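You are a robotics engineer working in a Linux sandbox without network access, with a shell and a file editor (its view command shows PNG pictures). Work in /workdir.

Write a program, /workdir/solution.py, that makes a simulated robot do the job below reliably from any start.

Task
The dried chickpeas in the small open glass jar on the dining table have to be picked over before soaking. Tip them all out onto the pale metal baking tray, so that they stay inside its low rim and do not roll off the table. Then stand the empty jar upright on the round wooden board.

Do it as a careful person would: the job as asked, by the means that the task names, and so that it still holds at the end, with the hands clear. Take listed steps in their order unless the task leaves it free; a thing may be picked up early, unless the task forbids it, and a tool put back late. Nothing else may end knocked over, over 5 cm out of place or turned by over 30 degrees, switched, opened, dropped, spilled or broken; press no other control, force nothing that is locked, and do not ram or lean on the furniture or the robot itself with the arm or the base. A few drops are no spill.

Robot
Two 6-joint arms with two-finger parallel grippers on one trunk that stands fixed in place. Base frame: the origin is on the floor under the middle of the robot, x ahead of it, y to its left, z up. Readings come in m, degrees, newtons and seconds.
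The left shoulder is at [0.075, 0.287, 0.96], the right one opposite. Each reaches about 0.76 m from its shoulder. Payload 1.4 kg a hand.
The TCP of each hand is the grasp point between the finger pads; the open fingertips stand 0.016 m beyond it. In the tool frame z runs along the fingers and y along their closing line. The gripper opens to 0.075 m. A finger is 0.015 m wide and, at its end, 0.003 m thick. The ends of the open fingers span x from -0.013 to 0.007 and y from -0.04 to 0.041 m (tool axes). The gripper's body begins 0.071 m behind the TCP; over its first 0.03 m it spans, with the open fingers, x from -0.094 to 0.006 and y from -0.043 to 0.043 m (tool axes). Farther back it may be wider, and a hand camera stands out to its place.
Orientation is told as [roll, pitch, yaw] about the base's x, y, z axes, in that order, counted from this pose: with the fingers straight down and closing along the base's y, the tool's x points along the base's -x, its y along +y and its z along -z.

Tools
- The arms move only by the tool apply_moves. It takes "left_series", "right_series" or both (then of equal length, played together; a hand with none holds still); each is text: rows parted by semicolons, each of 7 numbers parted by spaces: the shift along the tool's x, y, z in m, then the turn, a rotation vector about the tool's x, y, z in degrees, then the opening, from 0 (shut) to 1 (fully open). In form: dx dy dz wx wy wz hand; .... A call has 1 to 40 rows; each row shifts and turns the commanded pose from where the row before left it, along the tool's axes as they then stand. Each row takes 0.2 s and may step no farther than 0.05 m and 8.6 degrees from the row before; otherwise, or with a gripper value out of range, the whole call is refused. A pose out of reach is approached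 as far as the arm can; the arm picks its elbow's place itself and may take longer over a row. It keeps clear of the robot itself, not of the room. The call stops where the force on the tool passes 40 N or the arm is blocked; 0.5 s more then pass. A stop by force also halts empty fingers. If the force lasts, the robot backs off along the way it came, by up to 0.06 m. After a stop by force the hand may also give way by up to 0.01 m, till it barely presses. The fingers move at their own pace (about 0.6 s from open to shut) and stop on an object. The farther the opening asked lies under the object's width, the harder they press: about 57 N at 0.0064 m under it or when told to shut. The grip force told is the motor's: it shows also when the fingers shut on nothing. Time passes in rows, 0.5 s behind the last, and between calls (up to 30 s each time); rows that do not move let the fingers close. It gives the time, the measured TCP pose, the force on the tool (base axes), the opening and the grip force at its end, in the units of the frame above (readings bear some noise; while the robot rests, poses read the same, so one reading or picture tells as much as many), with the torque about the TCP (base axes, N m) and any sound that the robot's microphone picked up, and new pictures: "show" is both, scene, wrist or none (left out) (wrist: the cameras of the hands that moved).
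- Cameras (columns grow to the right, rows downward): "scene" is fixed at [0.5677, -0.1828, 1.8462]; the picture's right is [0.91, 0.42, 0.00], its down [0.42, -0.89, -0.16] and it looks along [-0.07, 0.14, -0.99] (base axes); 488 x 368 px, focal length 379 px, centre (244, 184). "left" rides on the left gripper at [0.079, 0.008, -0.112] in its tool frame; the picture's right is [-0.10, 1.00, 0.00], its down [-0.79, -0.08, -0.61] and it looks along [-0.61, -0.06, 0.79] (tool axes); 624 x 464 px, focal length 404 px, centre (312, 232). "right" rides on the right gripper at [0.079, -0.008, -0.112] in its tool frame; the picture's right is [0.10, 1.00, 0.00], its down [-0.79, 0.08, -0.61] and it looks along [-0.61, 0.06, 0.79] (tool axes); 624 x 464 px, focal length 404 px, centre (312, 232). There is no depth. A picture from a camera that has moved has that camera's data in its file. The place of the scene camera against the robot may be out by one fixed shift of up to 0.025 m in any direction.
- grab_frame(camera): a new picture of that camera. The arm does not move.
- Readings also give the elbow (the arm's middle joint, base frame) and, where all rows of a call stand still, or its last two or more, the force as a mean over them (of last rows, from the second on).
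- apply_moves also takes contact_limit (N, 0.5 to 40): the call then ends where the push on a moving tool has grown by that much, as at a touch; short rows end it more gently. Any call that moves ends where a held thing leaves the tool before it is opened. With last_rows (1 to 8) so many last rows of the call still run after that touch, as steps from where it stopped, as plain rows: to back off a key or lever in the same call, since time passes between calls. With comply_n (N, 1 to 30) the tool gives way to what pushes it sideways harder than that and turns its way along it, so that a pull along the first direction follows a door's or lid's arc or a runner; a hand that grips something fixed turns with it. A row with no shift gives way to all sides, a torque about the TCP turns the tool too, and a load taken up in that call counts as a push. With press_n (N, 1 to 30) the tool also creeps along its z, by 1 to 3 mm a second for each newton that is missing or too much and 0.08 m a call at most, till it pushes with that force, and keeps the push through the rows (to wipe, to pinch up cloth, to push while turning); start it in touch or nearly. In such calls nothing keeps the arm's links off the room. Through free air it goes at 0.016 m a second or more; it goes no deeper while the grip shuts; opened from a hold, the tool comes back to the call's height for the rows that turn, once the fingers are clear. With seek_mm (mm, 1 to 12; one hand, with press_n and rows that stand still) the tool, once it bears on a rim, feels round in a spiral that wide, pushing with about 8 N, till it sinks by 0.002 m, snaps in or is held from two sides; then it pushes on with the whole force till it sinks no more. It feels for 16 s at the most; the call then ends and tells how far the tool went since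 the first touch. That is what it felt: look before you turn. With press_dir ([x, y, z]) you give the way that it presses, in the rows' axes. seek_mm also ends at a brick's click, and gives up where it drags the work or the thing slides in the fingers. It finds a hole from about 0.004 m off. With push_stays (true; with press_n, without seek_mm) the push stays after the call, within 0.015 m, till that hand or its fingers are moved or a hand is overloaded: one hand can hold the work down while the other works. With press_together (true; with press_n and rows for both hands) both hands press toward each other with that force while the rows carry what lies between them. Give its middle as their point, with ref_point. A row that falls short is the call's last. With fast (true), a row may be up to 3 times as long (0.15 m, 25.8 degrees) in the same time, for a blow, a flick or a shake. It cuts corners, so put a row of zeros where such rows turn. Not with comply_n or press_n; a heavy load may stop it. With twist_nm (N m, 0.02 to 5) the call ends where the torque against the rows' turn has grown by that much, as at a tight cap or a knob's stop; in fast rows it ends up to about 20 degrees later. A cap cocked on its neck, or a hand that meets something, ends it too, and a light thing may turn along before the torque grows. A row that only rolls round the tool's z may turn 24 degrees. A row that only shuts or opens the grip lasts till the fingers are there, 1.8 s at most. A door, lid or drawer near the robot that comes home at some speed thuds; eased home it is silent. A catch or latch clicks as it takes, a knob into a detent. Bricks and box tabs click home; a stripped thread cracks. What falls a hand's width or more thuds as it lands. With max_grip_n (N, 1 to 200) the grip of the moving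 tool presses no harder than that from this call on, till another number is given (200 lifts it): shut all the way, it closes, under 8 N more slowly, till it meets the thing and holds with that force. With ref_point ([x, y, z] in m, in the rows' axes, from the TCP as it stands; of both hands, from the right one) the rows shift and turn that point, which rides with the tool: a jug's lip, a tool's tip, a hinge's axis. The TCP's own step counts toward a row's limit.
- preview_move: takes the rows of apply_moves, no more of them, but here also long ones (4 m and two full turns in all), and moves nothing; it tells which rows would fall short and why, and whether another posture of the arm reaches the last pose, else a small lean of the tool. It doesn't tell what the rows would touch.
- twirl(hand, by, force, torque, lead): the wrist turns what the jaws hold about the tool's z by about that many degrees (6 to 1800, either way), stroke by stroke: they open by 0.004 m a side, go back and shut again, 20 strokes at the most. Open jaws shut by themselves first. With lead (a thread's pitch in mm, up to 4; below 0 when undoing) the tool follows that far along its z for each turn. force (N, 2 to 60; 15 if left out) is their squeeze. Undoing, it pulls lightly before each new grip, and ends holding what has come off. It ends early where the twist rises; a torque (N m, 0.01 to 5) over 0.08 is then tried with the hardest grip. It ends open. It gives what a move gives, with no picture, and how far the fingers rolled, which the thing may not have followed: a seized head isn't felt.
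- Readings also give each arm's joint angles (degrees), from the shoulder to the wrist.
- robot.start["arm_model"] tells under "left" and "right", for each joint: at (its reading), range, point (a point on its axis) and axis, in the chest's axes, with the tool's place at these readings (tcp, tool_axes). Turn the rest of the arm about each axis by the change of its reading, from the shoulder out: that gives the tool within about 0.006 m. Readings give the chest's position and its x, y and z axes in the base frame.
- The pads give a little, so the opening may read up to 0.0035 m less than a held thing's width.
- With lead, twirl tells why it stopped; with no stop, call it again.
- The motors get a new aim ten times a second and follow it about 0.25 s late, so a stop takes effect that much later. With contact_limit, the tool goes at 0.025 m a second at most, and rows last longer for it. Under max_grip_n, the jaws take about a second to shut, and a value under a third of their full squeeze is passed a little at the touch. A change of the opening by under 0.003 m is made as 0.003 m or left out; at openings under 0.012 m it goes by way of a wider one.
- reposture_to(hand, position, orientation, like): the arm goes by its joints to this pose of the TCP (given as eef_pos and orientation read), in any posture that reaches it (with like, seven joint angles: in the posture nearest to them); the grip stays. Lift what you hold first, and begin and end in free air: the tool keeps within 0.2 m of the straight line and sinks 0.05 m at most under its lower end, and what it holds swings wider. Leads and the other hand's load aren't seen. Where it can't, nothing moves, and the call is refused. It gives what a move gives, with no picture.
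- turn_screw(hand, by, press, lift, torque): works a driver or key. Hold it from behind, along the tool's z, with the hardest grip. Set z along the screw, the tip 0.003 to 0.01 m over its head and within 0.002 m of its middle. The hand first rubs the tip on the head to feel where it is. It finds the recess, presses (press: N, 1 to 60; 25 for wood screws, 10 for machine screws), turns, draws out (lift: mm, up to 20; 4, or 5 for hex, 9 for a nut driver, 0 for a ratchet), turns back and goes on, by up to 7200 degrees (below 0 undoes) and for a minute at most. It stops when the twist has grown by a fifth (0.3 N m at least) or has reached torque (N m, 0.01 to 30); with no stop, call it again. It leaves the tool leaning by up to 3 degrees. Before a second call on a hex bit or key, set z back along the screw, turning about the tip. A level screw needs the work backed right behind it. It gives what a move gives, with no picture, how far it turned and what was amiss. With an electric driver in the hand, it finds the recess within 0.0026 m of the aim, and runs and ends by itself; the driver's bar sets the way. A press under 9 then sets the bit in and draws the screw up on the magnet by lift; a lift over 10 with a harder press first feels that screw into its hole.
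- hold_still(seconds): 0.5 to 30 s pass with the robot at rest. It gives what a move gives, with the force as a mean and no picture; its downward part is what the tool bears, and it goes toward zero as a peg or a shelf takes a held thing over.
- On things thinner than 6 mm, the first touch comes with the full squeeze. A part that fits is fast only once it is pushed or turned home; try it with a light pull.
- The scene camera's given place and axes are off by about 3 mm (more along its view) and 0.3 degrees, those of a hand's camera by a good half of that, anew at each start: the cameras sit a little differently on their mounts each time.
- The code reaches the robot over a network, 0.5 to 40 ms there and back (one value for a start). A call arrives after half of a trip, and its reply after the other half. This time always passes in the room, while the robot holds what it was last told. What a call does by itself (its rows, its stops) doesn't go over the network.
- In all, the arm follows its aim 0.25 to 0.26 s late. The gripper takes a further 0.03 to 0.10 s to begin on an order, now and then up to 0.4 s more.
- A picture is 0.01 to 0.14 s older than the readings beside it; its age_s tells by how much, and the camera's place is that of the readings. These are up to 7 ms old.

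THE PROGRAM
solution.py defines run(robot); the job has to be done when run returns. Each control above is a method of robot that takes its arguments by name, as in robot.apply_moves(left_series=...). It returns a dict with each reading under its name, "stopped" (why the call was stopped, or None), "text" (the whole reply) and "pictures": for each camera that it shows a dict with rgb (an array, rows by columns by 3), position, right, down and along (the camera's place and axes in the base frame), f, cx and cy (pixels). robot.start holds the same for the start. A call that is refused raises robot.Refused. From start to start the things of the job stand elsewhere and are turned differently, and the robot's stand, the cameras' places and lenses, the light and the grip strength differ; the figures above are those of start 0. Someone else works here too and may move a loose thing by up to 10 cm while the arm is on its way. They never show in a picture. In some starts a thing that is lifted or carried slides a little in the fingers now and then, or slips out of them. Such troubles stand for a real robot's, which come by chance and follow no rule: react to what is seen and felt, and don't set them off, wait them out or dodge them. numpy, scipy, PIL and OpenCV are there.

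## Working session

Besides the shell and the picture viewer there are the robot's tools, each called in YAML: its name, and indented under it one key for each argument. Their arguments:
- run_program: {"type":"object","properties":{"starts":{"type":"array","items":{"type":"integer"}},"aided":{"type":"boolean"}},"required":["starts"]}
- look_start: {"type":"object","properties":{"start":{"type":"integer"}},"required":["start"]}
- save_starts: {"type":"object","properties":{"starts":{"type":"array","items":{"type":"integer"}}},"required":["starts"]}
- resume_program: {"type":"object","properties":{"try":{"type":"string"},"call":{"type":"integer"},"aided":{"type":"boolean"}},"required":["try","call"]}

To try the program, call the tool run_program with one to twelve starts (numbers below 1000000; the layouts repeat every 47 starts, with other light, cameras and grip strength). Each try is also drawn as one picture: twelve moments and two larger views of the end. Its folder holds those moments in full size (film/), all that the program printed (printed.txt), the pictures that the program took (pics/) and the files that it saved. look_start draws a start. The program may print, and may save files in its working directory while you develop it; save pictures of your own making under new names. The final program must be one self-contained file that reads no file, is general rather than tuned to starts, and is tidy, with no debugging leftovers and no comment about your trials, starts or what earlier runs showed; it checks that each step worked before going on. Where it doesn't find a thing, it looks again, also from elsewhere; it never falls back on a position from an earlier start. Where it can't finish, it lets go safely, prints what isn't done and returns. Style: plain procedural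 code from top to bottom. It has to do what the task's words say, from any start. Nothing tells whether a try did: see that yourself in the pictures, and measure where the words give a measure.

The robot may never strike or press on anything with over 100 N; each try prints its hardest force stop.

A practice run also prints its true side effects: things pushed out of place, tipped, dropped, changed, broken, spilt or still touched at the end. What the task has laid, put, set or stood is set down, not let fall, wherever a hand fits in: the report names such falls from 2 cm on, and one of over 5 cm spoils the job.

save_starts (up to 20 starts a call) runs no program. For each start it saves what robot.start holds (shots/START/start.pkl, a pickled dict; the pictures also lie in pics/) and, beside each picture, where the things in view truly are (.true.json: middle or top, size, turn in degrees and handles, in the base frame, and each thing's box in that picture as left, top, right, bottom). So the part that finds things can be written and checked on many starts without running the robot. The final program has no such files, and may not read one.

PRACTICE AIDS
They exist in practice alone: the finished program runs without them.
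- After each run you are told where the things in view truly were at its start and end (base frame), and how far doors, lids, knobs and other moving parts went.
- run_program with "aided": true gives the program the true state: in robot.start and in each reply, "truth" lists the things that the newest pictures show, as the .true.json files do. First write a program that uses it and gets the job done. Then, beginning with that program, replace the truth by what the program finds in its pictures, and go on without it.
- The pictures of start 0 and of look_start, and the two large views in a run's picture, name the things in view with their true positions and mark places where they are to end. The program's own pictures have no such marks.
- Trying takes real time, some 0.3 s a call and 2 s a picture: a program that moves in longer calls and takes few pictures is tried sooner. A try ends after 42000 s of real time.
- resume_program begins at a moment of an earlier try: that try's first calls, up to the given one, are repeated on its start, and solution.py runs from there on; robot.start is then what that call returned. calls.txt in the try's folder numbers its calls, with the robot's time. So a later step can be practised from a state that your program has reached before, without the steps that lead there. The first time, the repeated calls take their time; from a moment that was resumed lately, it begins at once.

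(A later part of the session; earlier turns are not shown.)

```bash
cd /workdir && ls -la . src dev runs && cat src/a_head.py src/b_kin.py
```

```text
.:
total 44
drwxr-xr-x  8 agent agent 4096 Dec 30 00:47 .
drwxr-xr-x 22 root  root  4096 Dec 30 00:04 ..
drwxr-xr-x  2 agent agent 4096 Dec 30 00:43 dev
drwxr-xr-x  2 agent agent 4096 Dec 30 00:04 pics
drwxr-xr-x  4 agent agent 4096 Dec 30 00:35 runs
drwxr-xr-x 62 agent agent 4096 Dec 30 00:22 shots
-rw-r--r--  1 agent agent 8666 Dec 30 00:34 solution.py
drwxr-xr-x  2 agent agent 4096 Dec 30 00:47 src
drwxr-xr-x  3 agent agent 4096 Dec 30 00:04 start0

dev:
total 52
drwxr-xr-x 2 agent agent 4096 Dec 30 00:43 .
drwxr-xr-x 8 agent agent 4096 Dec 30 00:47 ..
-rw-r--r-- 1 agent agent  541 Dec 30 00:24 common.py
-rw-r--r-- 1 agent agent  924 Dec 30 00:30 e1.py
-rw-r--r-- 1 agent agent 2458 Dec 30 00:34 e2.py
-rw-r--r-- 1 agent agent 2642 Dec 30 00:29 kin.py
-rw-r--r-- 1 agent agent 1828 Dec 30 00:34 lib.py
-rwxr-xr-x 1 agent agent   70 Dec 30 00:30 mk.sh
-rw-r--r-- 1 agent agent  420 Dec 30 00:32 mont.py
-rw-r--r-- 1 agent agent 1738 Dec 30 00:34 plan.py
-rw-r--r-- 1 agent agent 8263 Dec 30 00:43 see.py

runs:
total 16
drwxr-xr-x 4 agent agent 4096 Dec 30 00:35 .
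drwxr-xr-x 8 agent agent 4096 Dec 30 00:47 ..
drwxr-xr-x 4 agent agent 4096 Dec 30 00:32 004_start7
drwxr-xr-x 4 agent agent 4096 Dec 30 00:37 005_start7

src:
total 40
drwxr-xr-x 2 agent agent  4096 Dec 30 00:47 .
drwxr-xr-x 8 agent agent  4096 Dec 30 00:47 ..
-rw-r--r-- 1 agent agent  1753 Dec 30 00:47 a_head.py
-rw-r--r-- 1 agent agent  4202 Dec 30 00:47 b_kin.py
-rw-r--r-- 1 agent agent 10258 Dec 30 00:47 c_see.py
-rw-r--r-- 1 agent agent  5820 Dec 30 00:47 d_move.py
"""Tip the chickpeas from the jar onto the baking tray, then stand the jar on the round board.

The scene camera finds tray, board and jar; the hand cameras measure the dark ring of the jar's
mouth. The jar is always held by its neck. A grip is told by the tool's yaw and by its pitch below
the horizon: 90 degrees is straight down, and beyond that the hand camera comes to lie on top.
"""
import cv2
import numpy as np
from scipy.ndimage import map_coordinates
from scipy.optimize import least_squares
from scipy.spatial import ConvexHull
from scipy.spatial.transform import Rotation

HANDS = ("right", "left")
UP = np.array([0.0, 0.0, 1.0])

# The things of the job, in m.
TABLE = 0.755
TRAY_HALF = np.array([0.195, 0.135])
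TRAY_RIM, TRAY_FLOOR = 0.018, 0.003
BOARD_RADIUS, BOARD_HEIGHT = 0.149, 0.016
JAR_HEIGHT, JAR_RADIUS, NECK_RADIUS, RING_RADIUS = 0.09, 0.036, 0.028, 0.0267

# The plate that carries the arms: its front edge and its top.
PLATE_FRONT, PLATE_TOP = 0.165, 0.89

# Points that enclose the fingers, the gripper's body, the camera and the wrist, in tool axes.
HAND_POINTS = np.array(
    [(x, y, 0.016) for x in (-0.010, 0.007) for y in (-0.036, 0.036)]
    + [(x, y, -0.058) for x in (-0.05, 0.006) for y in (-0.065, 0.065)]
    + [(-0.094, y, z) for y in (-0.05, 0.05) for z in (-0.06, -0.10)]
    + [(x, y, z) for x in (0.067, 0.094) for y in (-0.018, 0.018) for z in (-0.127, -0.10)]
    + [(-0.044 + 0.038 * np.cos(a), 0.038 * np.sin(a), z)
       for a in np.arange(8) * np.pi / 4 for z in (-0.13, -0.2)])

POUR_PITCH = 152.0
CARRY_PITCHES = (80.0, 70.0, 60.0, 50.0, 90.0, 105.0)
HOVER = 0.09
CARRY_HEIGHT = 0.038


class Trouble(Exception):
    """A step did not work out; the job is taken up again from what can be seen."""


# ---------------------------------------------------------------- the arms' geometry

def turn(vector):
    return Rotation.from_rotvec(vector).as_matrix()


def unit(v):
    return v / np.linalg.norm(v, axis=-1, keepdims=True)


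def heading(degrees):
    a = np.radians(degrees)
    return np.stack([np.cos(a), np.sin(a), 0 * a], -1)


def aim(yaw, pitch):
    """Tool axes that point along yaw and by pitch below the horizon, the jaws closing level."""
    yaw, pitch = np.broadcast_arrays(yaw, pitch)
    return Rotation.from_euler("ZY", np.stack([yaw, pitch + 90], -1), degrees=True).as_matrix()


def arm_geometry(start, hand):
    """Link lengths and joint signs, read off the arm model with the forearm set level."""
    model, real = start["arm_model"][hand], [0, 1, 3, 4, 5, 6]
    points = np.vstack([np.array(model["point"])[real], model["tcp"]]) + start["chest position"]
    axes, tool = np.array(model["axis"])[real], np.array(model["tool_axes"]).T
    for i, angle in enumerate(np.radians([0, 0, 90, 0, 90, 0] - np.array(model["at"])[real])):
        r = turn(unit(axes[i]) * angle)
        points[i + 1:] = (points[i + 1:] - points[i]) @ r.T + points[i]
        axes[i + 1:] = axes[i + 1:] @ r.T
        tool = r @ tool
    wrist = np.array([points[4, 0], points[5, 1], points[5, 2]])
    fore = points[3] - points[2]
    return {"base": points[0, :2], "shoulder": (points[1, 0] - points[0, 0], points[1, 2]),
            "upper": points[2, 2] - points[1, 2], "fore": np.hypot(fore[0], fore[2]),
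            "bend": np.arctan2(fore[2], fore[0]), "link": wrist[0] - points[3, 0],
            "wrist": tool.T @ (wrist - points[6]), "range": np.array(model["range"])[real],
            "sign": np.sign([axes[0, 2], axes[4, 2], axes[5, 0]])}


def tool_pose(arm, joints):
    """TCP and tool axes at these joint angles."""
    q, sign = np.radians(joints), arm["sign"]
    yaw, pitch, fore = sign[0] * q[0], q[1] + q[2] + q[3] - np.pi / 2, q[1] + q[2] - arm["bend"]
    out = arm["upper"] * np.sin(q[1]) + arm["fore"] * np.sin(fore) + arm["link"] * np.cos(pitch)
    rise = arm["upper"] * np.cos(q[1]) + arm["fore"] * np.cos(fore) - arm["link"] * np.sin(pitch)
    axes = (turn([0, 0, yaw]) @ turn([0, pitch, 0]) @ turn([0, 0, sign[1] * (q[4] - np.pi / 2)])
            @ turn([sign[2] * q[5], 0, 0]) @ aim(0, 0))
    wrist = np.append(arm["base"] + (arm["shoulder"][0] + out) * np.array([np.cos(yaw), np.sin(yaw)]),
                      arm["shoulder"][1] + rise)
    return wrist - axes @ arm["wrist"], axes


def solve_joints(arm, tcp, axes):
    """Joint angles for one pose or many, and the degrees that each pose has to spare."""
    wrist = tcp + axes @ arm["wrist"]
    flat = wrist[..., :2] - arm["base"]
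    yaw = np.arctan2(flat[..., 1], flat[..., 0])
    out, side = heading(np.degrees(yaw)), heading(np.degrees(yaw) + 90)
    fingers = axes[..., 2]
    swing = np.arcsin(np.clip((fingers * side).sum(-1), -1, 1))
    pitch = np.arctan2(-fingers[..., 2], (fingers * out).sum(-1))
    top = out * np.sin(pitch)[..., None] + UP * np.cos(pitch)[..., None]
    roll = np.arctan2((axes[..., 1] * top).sum(-1), -(axes[..., 0] * top).sum(-1))
    a = np.linalg.norm(flat, axis=-1) - arm["link"] * np.cos(pitch) - arm["shoulder"][0]
    b = wrist[..., 2] + arm["link"] * np.sin(pitch) - arm["shoulder"][1]
    stretch = (a * a + b * b - arm["upper"] ** 2 - arm["fore"] ** 2) / (2 * arm["upper"] * arm["fore"])
    fold = np.arccos(np.clip(stretch, -1, 1))
    q2 = np.arctan2(a, b) - np.arctan2(arm["fore"] * np.sin(fold), arm["upper"] + arm["fore"] * np.cos(fold))
    q3, sign = fold + arm["bend"], arm["sign"]
    joints = np.degrees(np.stack([sign[0] * yaw, q2, q3, pitch - q2 - q3 + np.pi / 2,
                                  np.pi / 2 + sign[1] * swing, sign[2] * roll], -1))
    spare = np.minimum(joints - arm["range"][:, 0], arm["range"][:, 1] - joints).min(-1)
    return joints, np.minimum(spare, np.degrees(fold) - 15 - 100 * np.maximum(stretch - 1, 0))


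def hand_points(tcp, axes):
    return tcp[..., None, :] + HAND_POINTS @ np.swapaxes(axes, -1, -2)


def plate_gap(points):
    return np.maximum(points[..., 0] - PLATE_FRONT, points[..., 2] - PLATE_TOP).min(-1)
```

```bash
cd /workdir && cat src/c_see.py
```

```text
# ---------------------------------------------------------------- seeing the table from above

CELL = 0.004
PLAN = np.stack(np.meshgrid(np.arange(0, 1.15, CELL), np.arange(-0.95, 0.75, CELL), indexing="ij"), -1)


def at_height(xy, z):
    xy = np.asarray(xy, float)
    return np.concatenate([xy, np.full(xy.shape[:-1] + (1,), z)], -1)


def project(picture, points):
    d = points - picture["position"]
    scale = picture["f"] / np.maximum(d @ picture["along"], 1e-3)
    return np.stack([picture["cx"] - 0.5 + scale * (d @ picture["right"]),
                     picture["cy"] - 0.5 + scale * (d @ picture["down"])], -1)


def in_view(picture, pixels):
    return ((pixels > 1) & (pixels < np.array(picture["rgb"].shape[1::-1]) - 2)).all(-1)


def resample(image, pixels):
    pixels = pixels.astype(np.float32)
    return cv2.remap(image, pixels[..., 0], pixels[..., 1], cv2.INTER_LINEAR,
                     borderMode=cv2.BORDER_REPLICATE)


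def tints(rgb):
    """Logarithms of green against red, of blue against green, and of the brightness."""
    v = np.log(rgb.astype(np.float32) + 8)
    return v[..., 1] - v[..., 0], v[..., 2] - v[..., 1], v.mean(-1)


def plan_view(picture, height, blur):
    """The tints over the plan's cells at this height; green and blue count from the table's wood."""
    pixels = project(picture, at_height(PLAN, height))
    green, blue, light = tints(cv2.GaussianBlur(resample(picture["rgb"], pixels), (0, 0), blur))
    seen = in_view(picture, pixels)
    lit = seen & (light > np.log(50))
    wood = lit & (green <= np.percentile(green[lit], 50))
    return green, blue, light, seen, np.median(green[wood]), np.median(blue[wood])


def ramp(value, low, high):
    return np.clip((value - low) / (high - low), 0, 1)


def ring_mean(image, inner, outer, cell):
    n = int(outer / cell) + 1
    radius = np.hypot(*np.mgrid[-n:n + 1, -n:n + 1]) * cell
    kernel = ((radius >= inner) & (radius <= outer)).astype(np.float32)
    return cv2.filter2D(image.astype(np.float32), -1, kernel / kernel.sum())


def flat_turn(angle):
    return np.array([[np.cos(angle), -np.sin(angle)], [np.sin(angle), np.cos(angle)]])


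def outline(kind):
    """Points along the edge of the tray or the board, and the outward direction at each."""
    if kind == "board":
        outward = heading(np.arange(0, 360, 6.0))[:, :2]
        return outward * BOARD_RADIUS, outward
    sides = [(np.array(n, float), t) for n in ((0, 1), (0, -1), (1, 0), (-1, 0))
             for t in np.linspace(-0.82, 0.82, 26 if n[1] else 18)]
    return (np.array([(n + n[::-1] * t) * TRAY_HALF for n, t in sides]), np.array([n for n, _ in sides]))


def find_flat_thing(picture, kind):
    """The tray or the board: an outline of its size that is pale inside and has table outside."""
    is_tray = kind == "tray"
    edge, outward = outline(kind)
    green, blue, light, seen, wood, wood_blue = plan_view(picture, TABLE + TRAY_RIM, 1.0)
    pale = ramp(green - wood, 0.10, 0.22) * (light > np.log(60)) * seen
    if is_tray:
        pale *= ramp(blue - wood_blue, 0.08, 0.25)
    pad = 70
    pale, table = np.pad(pale, pad), np.pad(ramp(green - wood, 0.24, 0.14) * seen, pad)

    def shifted(image, offset):
        i, j = np.rint(offset / CELL).astype(int) + pad
        return image[i:i + PLAN.shape[0]:2, j:j + PLAN.shape[1]:2]

    best = 0.3
    pose = None
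    for yaw in np.radians(np.arange(0, 180 if is_tray else 1, 4)):
        r = flat_turn(yaw)
        score = sum(shifted(pale, r @ (p - n * (0.026 if is_tray else 0.014)))
                    * shifted(table, r @ (p + n * 0.012)) for p, n in zip(edge, outward)) / len(edge)
        cell = np.unravel_index(score.argmax(), score.shape)
        if score[cell] > best:
            best, pose = score[cell], np.append(PLAN[::2, ::2][cell], yaw)
    if pose is None:
        return None

    steps = np.arange(-0.018, 0.0185, 0.001)
    for _ in range(3):
        points, normals = edge @ flat_turn(pose[2]).T + pose[:2], outward @ flat_turn(pose[2]).T
        cells = np.moveaxis((points[:, None] + normals[:, None] * steps[:, None] - PLAN[0, 0]) / CELL, -1, 0)
        profile = map_coordinates(np.maximum(green - wood, 0), cells, order=1)
        fall = profile[:, :-8] - profile[:, 8:]
        good = (fall.max(1) > 0.06) & (profile[:, -1] < 0.25) & map_coordinates(seen, cells, order=0).all(1)
        if good.sum() < 12:
            return None
        found = points + normals * steps[4:-4][fall.argmax(1), None]
        pose = least_squares(
            lambda v: np.append((((found - v[:2]) @ flat_turn(v[2] * is_tray) - edge) * outward).sum(1)[good],
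                                0.01 * (v - pose)),
            pose, loss="soft_l1", f_scale=0.002).x
    return {"at": pose[:2], "yaw": pose[2], "score": best}


def tray_gap(world, xy):
    """Distance from the tray's edge; below zero inside it."""
    d = np.abs((xy - world["tray"]["at"]) @ flat_turn(world["tray"]["yaw"])) - TRAY_HALF
    return np.linalg.norm(np.maximum(d, 0), axis=-1) + np.minimum(d.max(-1), 0)


def board_gap(world, xy):
    return np.linalg.norm(xy - world["board"]["at"], axis=-1) - BOARD_RADIUS


def floor_height(world, xy):
    if board_gap(world, xy) < 0:
        return TABLE + BOARD_HEIGHT
    return TABLE + (TRAY_FLOOR if tray_gap(world, xy) < 0 else 0)


def jar_guesses(picture, world):
    """Small, grainy, pea-coloured discs that stand by themselves, the likeliest first."""
    green, blue, light, seen, wood, _ = plan_view(picture, TABLE + 0.02, 0.7)
    grain = np.abs(light - cv2.GaussianBlur(light, (0, 0), 1.5))
    peas = ramp(green - wood, 0.08, 0.18) * ramp(green - blue, 0.12, 0.24) * (light > np.log(35)) * seen
    gap = np.minimum(tray_gap(world, PLAN), board_gap(world, PLAN))
    clutter = ring_mean(peas * ramp(grain, 0, 0.04) * (gap > 0.012), 0.05, 0.12, CELL)
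    table = ring_mean(ramp(green - wood, 0.2, 0.1) * seen, 0.045, 0.065, CELL)
    score = (ring_mean(peas, 0, 0.028, CELL) * ramp(ring_mean(grain, 0, 0.026, CELL), 0, 0.06)
             * ramp(clutter, 0.11, 0.01) * ramp(table, -0.2, 0.5) * ramp(tray_gap(world, PLAN), 0.55, 0.4))
    score[(np.abs(gap) < 0.02) | (PLAN[..., 0] < PLATE_FRONT)] = 0
    guesses = []
    while score.max() > 0.1 and len(guesses) < 3:
        guesses.append(PLAN[np.unravel_index(score.argmax(), score.shape)])
        score[np.linalg.norm(PLAN - guesses[-1], axis=-1) < 0.08] = 0
    return guesses


# ---------------------------------------------------------------- seeing the jar from the hand

def across(axis):
    a = unit(np.cross(axis, [1, 0, 0] if abs(axis[0]) < 0.8 else [0, 1, 0]))
    return np.array([a, np.cross(axis, a)])


def circle(centre, axis, radius):
    return centre + radius * heading(np.arange(0, 360, 5.0))[:, :2] @ across(axis)


def dark_lines(picture, distance):
    """How much darker than its surroundings each line of the mouth ring's width is."""
    light = np.log(cv2.GaussianBlur(picture["rgb"].astype(np.float32).mean(-1), (0, 0), 0.8) + 10)
    size = 2 * round(picture["f"] * 0.0022 / distance) + 3
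    return cv2.morphologyEx(light, cv2.MORPH_BLACKHAT, cv2.getStructuringElement(cv2.MORPH_ELLIPSE, (size, size)))


def fit_ring(picture, dark, centre, axis, leeway):
    """Draw the mouth's circle onto the dark line next to it; its axis may lean by about leeway degrees."""
    lean = across(axis)
    flat = heading(np.arange(0, 360, 5.0))[:, :2] @ lean

    def pixels(v):
        normal = unit(axis + v[3:] @ lean)
        return project(picture, v[:3] + RING_RADIUS * unit(flat - np.outer(flat @ normal, normal)))

    v = np.append(centre, [0, 0])
    scale = picture["f"] / np.linalg.norm(centre - picture["position"])
    for span in (0.004, 0.003, 0.0015, 0.0015):
        points = pixels(v)
        normals = unit(np.roll(points, -1, 0) - np.roll(points, 1, 0))[:, ::-1] * [1, -1]
        steps = np.linspace(-1, 1, 21) * max(span * scale, 2.5)
        profile = resample(dark, points[:, None] + normals[:, None] * steps[:, None])
        weight = np.maximum(profile - 0.7 * profile.max(1, keepdims=True), 0) + 1e-9
        weight *= np.abs(steps - steps[profile.argmax(1), None]) < 0.0018 * scale
        found = points + normals * (weight @ steps / weight.sum(1))[:, None]
        good = (profile.max(1) > 0.2) & in_view(picture, points)
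        if good.sum() < 20:
            return None
        fit = least_squares(
            lambda w: np.append(((pixels(w) - found) * normals).sum(1)[good], w[3:] / np.radians(leeway)),
            v, loss="soft_l1", f_scale=0.7, x_scale=[0.001, 0.001, 0.001, 0.03, 0.03])
        v = fit.x
    support = (np.abs(fit.fun[:-2]) < max(1.0, 0.0005 * scale)).sum() / len(points)
    return {"centre": v[:3], "axis": unit(axis + v[3:] @ lean), "support": support}


def find_ring(picture, guess, reach, axis=UP, depth=0.025, leeway=4):
    """The jar's mouth within reach across the axis and depth along it from the guess, or None."""
    dark = dark_lines(picture, np.linalg.norm(guess - picture["position"]))
    steps = np.arange(-reach - 0.04, reach + 0.04, 0.001)
    grid = np.stack(np.meshgrid(steps, steps), -1)
    seeds = []
    for rise in np.linspace(-depth, depth, 2 * int(depth / 0.005) + 1):
        points = guess + grid @ across(axis) + rise * axis
        pixels = project(picture, points)
        top = np.clip(resample(dark, pixels), 0, 0.45) * in_view(picture, pixels)
        score = (ring_mean(top, RING_RADIUS - 0.0013, RING_RADIUS + 0.0013, 0.001)
                 - 0.5 * ring_mean(top, RING_RADIUS - 0.007, RING_RADIUS - 0.003, 0.001)
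                 - 0.5 * ring_mean(top, RING_RADIUS + 0.003, RING_RADIUS + 0.006, 0.001))
        score[np.linalg.norm(grid, axis=-1) > reach] = -1
        for _ in range(2):
            cell = np.unravel_index(score.argmax(), score.shape)
            seeds.append((score[cell], points[cell]))
            score[np.linalg.norm(grid - grid[cell], axis=-1) < 0.008] = -1
    seeds.sort(key=lambda seed: -seed[0])
    rings = [fit_ring(picture, dark, centre, axis, leeway) for _, centre in seeds[:5]]
    rings = [r for r in rings if r and r["support"] > 0.55 and abs((r["centre"] - guess) @ axis) < depth + 0.005]
    return max(rings, key=lambda r: r["support"], default=None)
```

```bash
cd /workdir && cat src/d_move.py
```

```text
# ---------------------------------------------------------------- moving an arm

def measured_pose(arm):
    reading, hand = arm["shared"]["reading"], arm["hand"]
    axes = Rotation.from_euler("xyz", reading[hand + "_orientation"], degrees=True).as_matrix() @ aim(0, 90)
    return np.array(reading[hand + "_eef_pos"]), axes


def measured_joints(arm):
    return solve_joints(arm, *measured_pose(arm))[0]


def grip_width(arm):
    return arm["shared"]["reading"][arm["hand"] + "_gripper_width"]


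def holds_jar(arm):
    return arm["opening"] == 0 and 0.045 < grip_width(arm) < 0.074


def make_arms(robot):
    shared = {"robot": robot, "reading": robot.start}
    arms = {}
    for hand in HANDS:
        arm = dict(arm_geometry(robot.start, hand), hand=hand, shared=shared, opening=1, lead=np.zeros(6))
        arm["command"] = measured_pose(arm)
        arms[hand] = arm
    return arms


def take_picture(arm, camera):
    return arm["shared"]["robot"].grab_frame(camera=camera)["pictures"][camera]


def play(arm, poses, pause=0):
    """Command the tool through these poses, in at least one row each, then rest for some rows."""
    rows, ends = [], []
    tcp, axes = arm["command"]
    for next_tcp, next_axes in poses:
        shift, spin = next_tcp - tcp, Rotation.from_matrix(axes.T @ next_axes).as_rotvec()
        n = int(max(np.linalg.norm(shift) / 0.04, np.degrees(np.linalg.norm(spin)) / 8)) + 1
        for _ in range(n):
            rows.append([*axes.T @ shift / n, *np.degrees(spin) / n, arm["opening"]])
            tcp, axes = tcp + shift / n, axes @ turn(spin / n)
            ends.append((tcp, axes))
    rows += [[0] * 6 + [arm["opening"]]] * pause
    ends += [(tcp, axes)] * pause
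    for i in range(0, len(rows), 40):
        series = "; ".join(" ".join("%.6f" % v for v in row) for row in rows[i:i + 40])
        reading = arm["shared"]["robot"].apply_moves(**{arm["hand"] + "_series": series}, show="none")
        arm["shared"]["reading"] = reading
        if reading["stopped"]:
            arm["command"], arm["lead"] = measured_pose(arm), np.zeros(6)
            raise Trouble("the %s arm was stopped: %s" % (arm["hand"], reading["stopped"]))
        arm["command"] = ends[i:i + 40][-1]


def drive(arm, path, lead=None, pause=0):
    """Run through these joint angles. The soft joints trail, so the command runs ahead by a lead."""
    lead = arm["lead"] if lead is None else np.clip(lead, -4, 4)
    low, high = arm["range"].T + [[0.5], [-0.5]]
    low[2] = np.degrees(arm["bend"]) + 10
    leads = np.linspace(arm["lead"], lead, len(path) + 1)[1:]
    arm["lead"] = lead
    play(arm, [tool_pose(arm, np.clip(q + d, low, high)) for q, d in zip(path, leads)], pause)


def intended_joints(arm):
    return solve_joints(arm, *arm["command"])[0] - arm["lead"]


def lag(arm):
    """The lead that would make up for how far the arm now trails."""
    return solve_joints(arm, *arm["command"])[0] - measured_joints(arm)


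def slide(arm, tcp, axes, step=0.012, lead=None, pause=0):
    """A short, straight move."""
    start, start_axes = tool_pose(arm, intended_joints(arm))
    spin = Rotation.from_matrix(start_axes.T @ axes).as_rotvec()
    n = int(max(np.linalg.norm(tcp - start) / step, np.degrees(np.linalg.norm(spin)) / 4)) + 1
    share = np.arange(1, n + 1)[:, None] / n
    path, spare = solve_joints(arm, start + (tcp - start) * share, start_axes @ turn(spin * share))
    if spare[-1] < -4:
        raise Trouble("a pose is out of the %s arm's reach" % arm["hand"])
    drive(arm, path, lead, pause)


def lowest_point(arm, tcp, axes):
    """Height of the lowest part of the hand, and of the jar if it holds it."""
    low = hand_points(tcp, axes)[..., 2].min(-1)
    if arm["opening"] == 0:
        mouth, axis = tcp + axes @ arm["mouth"], axes @ arm["jar_axis"]
        sideways = np.sqrt(np.maximum(1 - axis[..., 2] ** 2, 0))
        for down, radius in ((0, NECK_RADIUS), (0.03, JAR_RADIUS), (JAR_HEIGHT, JAR_RADIUS)):
            low = np.minimum(low, mouth[..., 2] - down * axis[..., 2] - radius * sideways)
    return low


def travel(arm, tcp, axes, step=6.0, lead=None):
    """A long move by the joints, kept from dipping under its ends or onto the robot's plate."""
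    start, goal = intended_joints(arm), solve_joints(arm, tcp, axes)[0]
    first, last = lowest_point(arm, *tool_pose(arm, start)), lowest_point(arm, tcp, axes)
    n = int(np.abs((goal - start) * [1.5, 1.5, 1, 1, 1, 1]).max() / step) + 1
    path = []
    for share in np.arange(1, n + 1) / n:
        joints = start + (goal - start) * share
        p, r = tool_pose(arm, joints)
        points = hand_points(p, r)
        rise = first + (last - first) * share - lowest_point(arm, p, r)
        over_plate = points[points[:, 0] < PLATE_FRONT + 0.02, 2]
        if share < 1 and len(over_plate):
            rise = max(rise, PLATE_TOP + 0.02 - over_plate.min())
        level, spare = solve_joints(arm, p + rise * UP, r)
        path.append(level if spare > -3 else joints)
    drive(arm, path, lead)


def rise_to(arm, height):
    """Go straight up till the lowest part is at this height, or as far as the arm gets."""
    tcp, axes = tool_pose(arm, intended_joints(arm))
    for rise in np.arange(height - lowest_point(arm, tcp, axes), 0.003, -0.01):
        if solve_joints(arm, tcp + rise * UP, axes)[1] > -3:
            slide(arm, tcp + rise * UP, axes, step=0.02)
            return


def park(arm):
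    """Draw the empty hand back over its own shoulder, clear of the table and the other arm."""
    yaw = 45 * np.sign(arm["base"][1])
    tcp = at_height(arm["base"], PLATE_TOP + 0.15) + 0.2 * heading(yaw)
    if np.linalg.norm(measured_pose(arm)[0] - tcp) > 0.03:
        rise_to(arm, TABLE + JAR_HEIGHT + 0.05)
        travel(arm, tcp, aim(yaw, 75), step=7.5, lead=np.zeros(6))
```

```bash
cd /workdir && cat dev/plan.py dev/e2.py dev/common.py dev/mk.sh dev/mont.py
```

```text
HP=[(x,y,.016) for x in(-.013,.007) for y in(-.035,.035)]+[(x,y,-.058) for x in(-.03,.006) for y in(-.062,.062)]+[(-.094,y,z) for y in(-.05,0,.05) for z in(-.06,-.075)]+[(x,y,-.1) for x in(-.094,.006) for y in(-.043,.043)]
HP+=[(.079+a,b,-.112+c) for a in(-.012,.015) for b in(-.018,.018) for c in(-.015,.012)]
HP+=[(-.044+.035*np.cos(a),.035*np.sin(a),z) for a in np.arange(8)*np.pi/4 for z in(-.12,-.2)]
HP=np.array(HP)
def plan_pour(A,Rg,pg,spot,q0,Tmax=145,clear=.012):
    az,ga=np.meshgrid(np.arange(-180,180,5.),np.arange(-180,180,5.));az=az.ravel();ga=ga.ravel()
    layers=[]
    for T in np.arange(40,Tmax+1,7.5):
        Rj=Rot.from_euler('ZYZ',np.stack([az,0*az+T,-ga],1),degrees=True).as_matrix()
        c,s=np.cos(np.radians(ga)),np.sin(np.radians(ga))
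        lip=np.stack([.028*c,.028*s,0*c+.09],1)
        R=Rj@Rg; p=np.einsum('nij,nj->ni',Rj,pg-lip)
        low=(R[:,2]@HP.T+p[:,2:]).min(1)
        t=np.radians(T); jl=min(0,-.008*np.sin(t)-.03*np.cos(t),-.008*np.sin(t)-.09*np.cos(t))
        drop=np.maximum(-np.minimum(low,jl),0)+clear+max(0,(85-T))*.0008
        p=p+spot;p[:,2]+=drop
        if T<90:
            u=(spot[:2]-A['base']);u/=np.linalg.norm(u); p[:,:2]-=u*(90-T)*.0015
        q,sl=ik(A,p,R); k=np.nonzero(sl>4)[0]
        layers.append((T,p[k],R[k],q[k],drop[k],az[k],ga[k]))
    cost=np.zeros(1);prev=q0[None];back=[]
    for i,(T,p,R,q,drop,_,_) in enumerate(layers):
        D=((q**2).sum(1)[:,None]+(prev**2).sum(1)[None]-2*q@prev.T)/(1e4 if i==0 else 1e3)+cost
        b=D.argmin(1);back.append(b);cost=D.min(1)+drop*(100 if T>85 else 10);prev=q
    i=cost.argmin();out=[]
    for L,b in zip(layers[::-1],back[::-1]):
        out.append([L[0]]+[x[i] for x in L[1:]]);i=b[i]
    return out[::-1]
def fkj(A,q):
    s=A['sign'];q=np.radians(q);yaw=q[0]*s[0];pitch=q[1]+q[2]+q[3]-np.pi/2
    f=q[1]+q[2]-A['bend']
    r=A['sh'][0]+A['upper']*np.sin(q[1])+A['fore']*np.sin(f)+A['link']*np.cos(pitch)
    z=A['sh'][1]+A['upper']*np.cos(q[1])+A['fore']*np.cos(f)-A['link']*np.sin(pitch)
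    R=turn([0,0,yaw])@turn([0,pitch,0])@turn([0,0,s[1]*(q[4]-np.pi/2)])@turn([s[2]*q[5],0,0])@aim(0,0)
    return np.r_[A['base']+r*np.array([np.cos(yaw),np.sin(yaw)]),z]-R@A['wrist'],R
def jpath(S,h,p,R,step=6):
    A=S[h]['A'];q0=ik(A,S[h]['p'],S[h]['R'])[0];q1=ik(A,p,R)[0]
    n=int(np.abs(q1-q0).max()/step)+1
    return [fkj(A,q0+(q1-q0)*k/n) for k in range(1,n+1)]
def run(robot):
    S=init(robot); h='right'
    j=np.array(truth(robot.start,'jar')['centre']); j[2]=0.755
    tray=np.array(truth(robot.start,'tray')['centre']); tray[2]=.758
    A=S[h]['A']; d=j[:2]-A['base']; yaw=np.degrees(np.arctan2(d[1],d[0]))
    L=S['left']['A']; play(robot,S,'left',jpath(S,'left',np.array([.2,.52,1.03]),aim(60,85)))
    th=28;H=.085
    yaws=np.arange(-180,180,2.);Rs=aim(yaws,th,180.)
    q,sl=ik(A,j+[0,0,H],Rs); sl=np.minimum(sl,ik(A,j+[0,0,H+.06],Rs)[1]); sl[yaws>yaw]=-9; i=sl.argmax(); print('yaw',yaws[i],sl[i],q[i])
    R=Rs[i]; u=R[:,2]*[1,1,0];u/=np.linalg.norm(u)
    play(robot,S,h,jpath(S,h,j+[0,0,H+.1],R),show='both')
    play(robot,S,h,[(j+[0,0,H+.04],R)],show='wrist')
    goal=j+[0,0,H]
    r=play(robot,S,h,[(goal,R)])
    for k in range(2): r=play(robot,S,h,[(S[h]['p']+goal-pose_of(r,h)[0],R)],show='wrist' if k else 'none')
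    r=play(robot,S,h,[],grip=0,hold=4,show='both')
    p,Rm=pose_of(r,h); Rg=aim(0,th,180.); pg=np.array([0,0,H])
    r=play(robot,S,h,[(S[h]['p']+[0,0,.07],R)],show='wrist')
    u=(tray[:2]-A['base']);spot=tray.copy();spot[:2]=A['base']+u/np.linalg.norm(u)*min(.65,np.linalg.norm(u)+.02)
    P=plan_pour(A,Rg,pg,spot,ik(A,S[h]['p'],S[h]['R'])[0])
    for x in P: print(x[0],x[1],x[3].round(),'drop %.3f'%x[4],x[5:])
    play(robot,S,h,jpath(S,h,P[0][1],P[0][2]),show='both')
    for x in P[1:]:
        print('T',x[0]); play(robot,S,h,line(S[h]['p'],S[h]['R'],x[1],x[2],2 if x[0]<85 else 5),show='both' if x[0]>90 else 'none')
    play(robot,S,h,[],hold=8,show='both')
    play(robot,S,h,[(x[1]+[0,0,.03],x[2]) for x in P[::-1]],show='both')
    play(robot,S,h,jpath(S,h,goal+[0,0,.06],R),show='both')
    play(robot,S,h,[(goal,R)]);play(robot,S,h,[],grip=1,hold=3);play(robot,S,h,[(goal+[0,0,.1],R)],show='both')
    save()
import pickle,json,glob,os,numpy as np
from PIL import Image
def starts(): return sorted(int(x) for x in os.listdir('/workdir/shots'))
def load(s):
    d=pickle.load(open(f'/workdir/shots/{s}/start.pkl','rb'))
    T={}
    for c in ['scene','left','right']:
        for t in json.load(open(f'/workdir/shots/{s}/pics/000_{c}.true.json'))['things']: T[t['name']]=t
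    return d,T
def proj(p,X):
    X=np.asarray(X,float)-p['position']
    z=X@p['along']
    return np.stack([p['cx']+p['f']*(X@p['right'])/z,p['cy']+p['f']*(X@p['down'])/z],-1)
#!/bin/bash
cd /workdir; cat dev/kin.py dev/lib.py "$@" > solution.py
import sys
from PIL import Image, ImageDraw
out=sys.argv[1]; cols=int(sys.argv[2]); sc=float(sys.argv[3]); fs=sys.argv[4:]
w,h=int(624*sc),int(464*sc)
W=Image.new('RGB',(cols*w,-(-len(fs)//cols)*h))
for i,f in enumerate(fs):
    im=Image.open(f).convert('RGB').resize((w,h),Image.LANCZOS); ImageDraw.Draw(im).text((3,3),'/'.join(f.split('/')[-3::2])[-34:],fill=(0,255,255)); W.paste(im,(i%cols*w,i//cols*h))
W.save(out)
```

```bash
cd /workdir && ls runs/005_start7 runs/005_start7/* | head -90; cat runs/005_start7/calls.txt | cut -c1-200; cat dev/lib.py; cat runs/005_start7/printed.txt | cut -c1-220 | head -80
```

```text
runs/005_start7/calls.txt
runs/005_start7/film.png
runs/005_start7/log.pkl
runs/005_start7/printed.txt
runs/005_start7/solution.py

runs/005_start7:
calls.txt
film
film.png
log.pkl
pics
printed.txt
solution.py

runs/005_start7/film:
00_0s.png
01_15s.png
02_19s.png
03_27s.png
04_28s.png
05_32s.png
06_33s.png
07_36s.png
08_38s.png
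09_46s.png
10_49s.png
11_52s.png

runs/005_start7/pics:
000_left.json
000_left.png
000_right.json
000_right.png
000_scene.json
000_scene.png
002_right.json
002_right.png
002_scene.json
002_scene.png
003_right.json
003_right.png
006_right.json
006_right.png
007_right.json
007_right.png
007_scene.json
007_scene.png
008_right.json
008_right.png
009_right.json
009_right.png
009_scene.json
009_scene.png
017_right.json
017_right.png
017_scene.json
017_scene.png
018_right.json
018_right.png
018_scene.json
018_scene.png
019_right.json
019_right.png
019_scene.json
019_scene.png
020_right.json
020_right.png
020_scene.json
020_scene.png
021_right.json
021_right.png
021_scene.json
021_scene.png
022_right.json
022_right.png
022_scene.json
022_scene.png
023_right.json
023_right.png
023_scene.json
023_scene.png
024_right.json
024_right.png
024_scene.json
024_scene.png
025_right.json
025_right.png
025_scene.json
025_scene.png
1 4.2 s apply_moves
2 10.7 s apply_moves
3 11.6 s apply_moves
4 12.5 s apply_moves
5 13.2 s apply_moves
6 14.0 s apply_moves
7 15.5 s apply_moves
8 16.4 s apply_moves
9 19.1 s apply_moves
10 20.2 s apply_moves
11 21.2 s apply_moves
12 22.1 s apply_moves
13 23.0 s apply_moves
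14 23.9 s apply_moves
15 25.4 s apply_moves
16 27.0 s apply_moves
17 28.5 s apply_moves
18 30.0 s apply_moves
19 31.6 s apply_moves
20 33.2 s apply_moves
21 34.7 s apply_moves
22 36.3 s apply_moves
23 37.8 s apply_moves
24 39.9 s apply_moves
25 46.3 s apply_moves
26 48.8 s apply_moves
27 49.7 s apply_moves
28 51.0 s apply_moves
29 52.2 s apply_moves
import pickle
np.set_printoptions(precision=4,suppress=True,linewidth=170)
LOG=[]
def rows_for(p0,R0,poses,grip):
    rows=[]
    for p,R in poses:
        rv=Rot.from_matrix(R0.T@R).as_rotvec(); d=p-p0
        n=max(1,int(np.ceil(max(np.linalg.norm(d)/0.04,np.degrees(np.linalg.norm(rv))/8.0))))
        for k in range(n):
            Rk=R0@turn(rv*k/n)
            rows.append(np.r_[Rk.T@d/n,np.degrees(rv)/n,grip])
        p0,R0=p,R
    return rows
def text(rows): return '; '.join(' '.join('%.5f'%v for v in r) for r in rows)
def play(robot,S,h,poses,grip=None,hold=0,**kw):
    if grip is not None: S[h]['grip']=grip
    rows=rows_for(S[h]['p'],S[h]['R'],poses,S[h]['grip'])+[np.r_[np.zeros(6),S[h]['grip']]]*hold
    show=kw.pop('show','none')
    for i in range(0,len(rows),40):
        r=robot.apply_moves(**{h+'_series':text(rows[i:i+40])},show=show if i+40>=len(rows) else 'none',**kw)
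        if r['stopped']: print('STOP',r['stopped']); break
    if poses: S[h]['p'],S[h]['R']=poses[-1]
    p,R=pose_of(r,h)
    print('t %.1f'%r['clock'],h,'at',p,'err mm',np.round((p-S[h]['p'])*1000,1),'deg',np.round(np.degrees(Rot.from_matrix(R@S[h]['R'].T).as_rotvec()),1),'w',r[h+'_gripper_width'],'gf',r[h+'_gripper_force'],'F',r[h+'_ft_force'],r.get('sound',''))
    S['r']=r; LOG.append(r)
    return r
def init(robot):
    S={'r':robot.start}; LOG.append(robot.start)
    for h in('left','right'):
        p,R=pose_of(robot.start,h); S[h]=dict(p=p,R=R,grip=1.,A=arm_geometry(robot.start,h))
    return S
def truth(r,name):
    t=r['truth']
    if isinstance(t,dict): t=t.get('things',t)
    return [x for x in t if name in x['name']][0]
def line(p0,R0,p1,R1,n):
    rv=Rot.from_matrix(R0.T@R1).as_rotvec()
    return [(p0+(p1-p0)*k/n,R0@turn(rv*k/n)) for k in range(1,n+1)]
def save(): pickle.dump(LOG,open('log.pkl','wb'))
t 4.2 left at [0.1989 0.5204 1.0273] err mm [-1.1  0.4 -2.7] deg [-0.5  0.4 -0.2] w 0.0749 gf 0.0 F [-0.5, 0.5, -1.3] 
yaw -42.0 26.544404179376926 [ 53.7874  58.6111  80.4134  51.7141 151.4556 -77.8173]
t 10.7 right at [ 0.4421 -0.0612  0.9416] err mm [-0.9 -2.2  1.6] deg [ 0.8  0.2 -0.4] w 0.0749 gf 0.1 F [-0.6, -1.1, 0.0] 
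t 11.6 right at [ 0.4436 -0.058   0.8835] err mm [0.6 1.  3.5] deg [ 1.2 -0.1 -0.3] w 0.0749 gf 0.1 F [-1.5, -3.3, 3.6] 
t 12.5 right at [ 0.4428 -0.0582  0.8433] err mm [-0.2  0.8  3.3] deg [ 1.2 -0.1 -0.2] w 0.0749 gf 0.0 F [-0.5, -2.9, 1.4] 
t 13.2 right at [ 0.4437 -0.0596  0.8405] err mm [0.5 0.2 3.8] deg [ 1.2 -0.  -0.4] w 0.0749 gf 0.1 F [0.5, 1.8, 0.7] 
t 14.0 right at [ 0.4422 -0.0588  0.8389] err mm [-0.3  0.4  2.7] deg [ 1.   0.1 -0.2] w 0.0749 gf 0.2 F [-0.9, -1.1, 0.6] 
t 15.5 right at [ 0.4441 -0.0589  0.8483] err mm [ 1.6  0.3 12.1] deg [-1.8 -1.3  0.6] w 0.0554 gf 58.7 F [0.2, 1.2, 2.5] 
t 16.4 right at [ 0.4406 -0.0632  0.8937] err mm [ -1.9  -4.  -12.5] deg [-0.7  1.2  0. ] w 0.0554 gf 58.5 F [-0.4, 1.4, -5.1] 
40.0 [ 0.6208 -0.1172  0.8943] [ 32.  58.  58.  35. 128. -86.] drop 0.122 [np.float64(-110.0), np.float64(-55.0)]
47.5 [ 0.629  -0.1154  0.884 ] [ 30.  56.  60.  32. 120. -84.] drop 0.109 [np.float64(-105.0), np.float64(-50.0)]
55.0 [ 0.6375 -0.1142  0.8722] [ 27.  56.  60.  31. 111. -83.] drop 0.094 [np.float64(-100.0), np.float64(-45.0)]
62.5 [ 0.6493 -0.1142  0.8592] [ 26.  59.  58.  28. 108. -77.] drop 0.079 [np.float64(-105.0), np.float64(-45.0)]
70.0 [ 0.6605 -0.1144  0.8449] [ 25.  61.  57.  23. 106. -70.] drop 0.062 [np.float64(-110.0), np.float64(-45.0)]
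77.5 [ 0.6702 -0.1144  0.8295] [ 23.  63.  54.  23.  99. -65.] drop 0.045 [np.float64(-110.0), np.float64(-40.0)]
85.0 [ 0.6798 -0.1146  0.8133] [ 20.  66.  51.  23.  91. -61.] drop 0.028 [np.float64(-110.0), np.float64(-35.0)]
92.5 [ 0.6857 -0.116   0.8049] [ 18.  67.  50.  21.  83. -57.] drop 0.019 [np.float64(-110.0), np.float64(-30.0)]
100.0 [ 0.6845 -0.1195  0.8011] [ 15.  66.  53.  18.  74. -53.] drop 0.015 [np.float64(-110.0), np.float64(-25.0)]
107.5 [ 0.6832 -0.123   0.7982] [ 12.  66.  56.  14.  65. -49.] drop 0.012 [np.float64(-110.0), np.float64(-20.0)]
115.0 [ 0.6814 -0.1261  0.7975] [  9.  68.  53.  15.  55. -41.] drop 0.012 [np.float64(-115.0), np.float64(-10.0)]
122.5 [ 0.679  -0.1289  0.8026] [  7.  70.  52.  12.  46. -34.] drop 0.018 [np.float64(-120.0), np.float64(0.0)]
130.0 [ 0.6785 -0.1324  0.8197] [  4.  69.  54.   6.  36. -34.] drop 0.037 [np.float64(-115.0), np.float64(0.0)]
137.5 [ 0.6785 -0.1357  0.836 ] [  2.  71.  53.   1.  26. -31.] drop 0.055 [np.float64(-110.0), np.float64(0.0)]
145.0 [ 0.6792 -0.1389  0.8511] [  1.  74.  50. -10.  17. -23.] drop 0.073 [np.float64(-105.0), np.float64(0.0)]
t 19.1 right at [ 0.6143 -0.1193  0.883 ] err mm [ -6.5  -2.1 -11.3] deg [-0.8  2.3  0.2] w 0.0552 gf 58.9 F [-11.4, -7.5, -2.1] 
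T 47.5
t 20.2 right at [ 0.6213 -0.1143  0.8672] err mm [ -7.7   1.1 -16.8] deg [-1.2  2.9  0.7] w 0.0552 gf 59.0 F [6.7, 5.7, -2.1] 
T 55.0
t 21.2 right at [ 0.6278 -0.1158  0.8498] err mm [ -9.7  -1.6 -22.4] deg [-1.8  3.4  0.5] w 0.0552 gf 58.6 F [-1.4, -0.4, -2.7] 
T 62.5
t 22.1 right at [ 0.6405 -0.1159  0.8503] err mm [-8.8 -1.7 -8.9] deg [-1.2  2.5  0.4] w 0.0554 gf 58.9 F [-10.2, -4.7, -1.6] 
T 70.0
t 23.0 right at [ 0.65   -0.1161  0.8332] err mm [-10.5  -1.7 -11.7] deg [-1.5  3.   0.6] w 0.0552 gf 59.0 F [-5.6, -1.0, -1.0] 
T 77.5
t 23.9 right at [ 0.66   -0.1167  0.818 ] err mm [-10.2  -2.3 -11.5] deg [-1.5  2.7  0.3] w 0.0552 gf 58.7 F [-8.7, -2.4, -1.1] 
T 85.0
t 25.4 right at [ 0.6698 -0.1166  0.803 ] err mm [-10.   -2.  -10.3] deg [-1.2  2.6  0.1] w 0.0552 gf 58.7 F [-9.3, -2.8, -1.1] 
T 92.5
t 27.0 right at [ 0.6738 -0.1191  0.7931] err mm [-11.9  -3.1 -11.8] deg [-1.5  2.8  0.3] w 0.0552 gf 58.7 F [-15.4, -5.9, 0.6] 
T 100.0
t 28.5 right at [ 0.6774 -0.1213  0.789 ] err mm [ -7.1  -1.8 -12.1] deg [-1.6  1.9 -0.2] w 0.0552 gf 58.8 F [3.6, 0.7, -0.5] 
T 107.5
t 30.0 right at [ 0.6767 -0.1249  0.7861] err mm [ -6.5  -1.9 -12.1] deg [-1.5  2.  -0.2] w 0.0554 gf 59.1 F [1.0, 0.8, -0.5] 
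T 115.0
t 31.6 right at [ 0.6726 -0.1294  0.7854] err mm [ -8.8  -3.3 -12.1] deg [-1.8  2.3 -0.5] w 0.0552 gf 58.3 F [-1.8, 1.3, -0.5] 
T 122.5
t 33.2 right at [ 0.6717 -0.1309  0.7941] err mm [-7.3 -2.  -8.5] deg [-1.6  2.1 -0.6] w 0.0552 gf 58.5 F [-8.4, -0.9, 1.3] 
T 130.0
t 34.7 right at [ 0.6679 -0.1322  0.8126] err mm [-10.6   0.2  -7.1] deg [-0.2  6.  -2. ] w 0.0552 gf 58.4 F [-4.3, 1.4, 5.0] 
T 137.5
t 36.3 right at [ 0.6762 -0.1349  0.8295] err mm [-2.3  0.8 -6.5] deg [-0.7  1.5 -1.2] w 0.0552 gf 58.7 F [-1.0, 0.0, 0.9] 
T 145.0
t 37.8 right at [ 0.6773 -0.1381  0.8462] err mm [-1.9  0.8 -4.9] deg [-0.4  1.9 -0.9] w 0.0552 gf 58.3 F [-10.6, 0.2, 1.6] 
t 39.9 right at [ 0.6774 -0.1382  0.8464] err mm [-1.8  0.7 -4.7] deg [-0.5  1.8 -1. ] w 0.0552 gf 58.1 F [-6.7, 0.0, 0.1] 
t 46.3 right at [ 0.6156 -0.1199  0.9088] err mm [ -5.2  -2.7 -15.5] deg [0.2 2.5 0.2] w 0.0545 gf 53.2 F [-4.3, -4.4, -2.5] 
t 48.8 right at [ 0.4415 -0.0596  0.8853] err mm [ -1.5  -0.6 -14.7] deg [ 0.7  2.4 -0.3] w 0.0538 gf 50.0 F [3.8, 8.0, -4.5] 
t 49.7 right at [ 0.4426 -0.0568  0.8494] err mm [-0.4  2.2  9.4] deg [0.4 0.3 0.2] w 0.0538 gf 50.3 F [-1.2, -4.0, 4.8] 
t 51.0 right at [ 0.4432 -0.0568  0.8448] err mm [0.2 2.2 4.8] deg [ 0.4 -0.1 -0. ] w 0.0749 gf 0.0 F [1.1, -0.5, 1.5] 
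t 52.2 right at [ 0.4425 -0.0593  0.933 ] err mm [-0.5 -0.3 -7. ] deg [-0.6  0.7  0. ] w 0.0749 gf 0.0 F [0.8, 0.3, -1.8] 
```

View /workdir/start0/pics/000_scene.png

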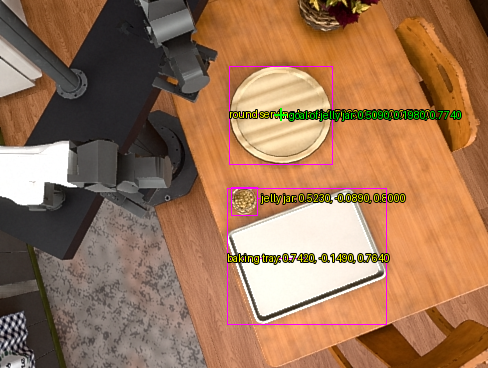

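```bash
cd /workdir && python3 dev/mont.py /tmp/m.png 4 0.62 runs/005_start7/pics/{002,003,006,007,008,009,017,018,019,020,021,022,023,024,025}_right.png runs/005_start7/pics/024_scene.png; ls runs/005_start7/pics | tail -8; cat runs/005_start7/pics/024_right.json
```

```text
027_right.json
027_right.png
027_scene.json
027_scene.png
030_right.json
030_right.png
030_scene.json
030_scene.png
{"position": [0.6488, -0.257, 0.7833], "right": [-0.9631, 0.2608, -0.0665], "down": [-0.1857, -0.4655, 0.8654], "along": [0.1948, 0.8457, 0.4968], "f": 403.6, "cx": 312.0, "cy": 232.0, "age_s": 0.097}
```

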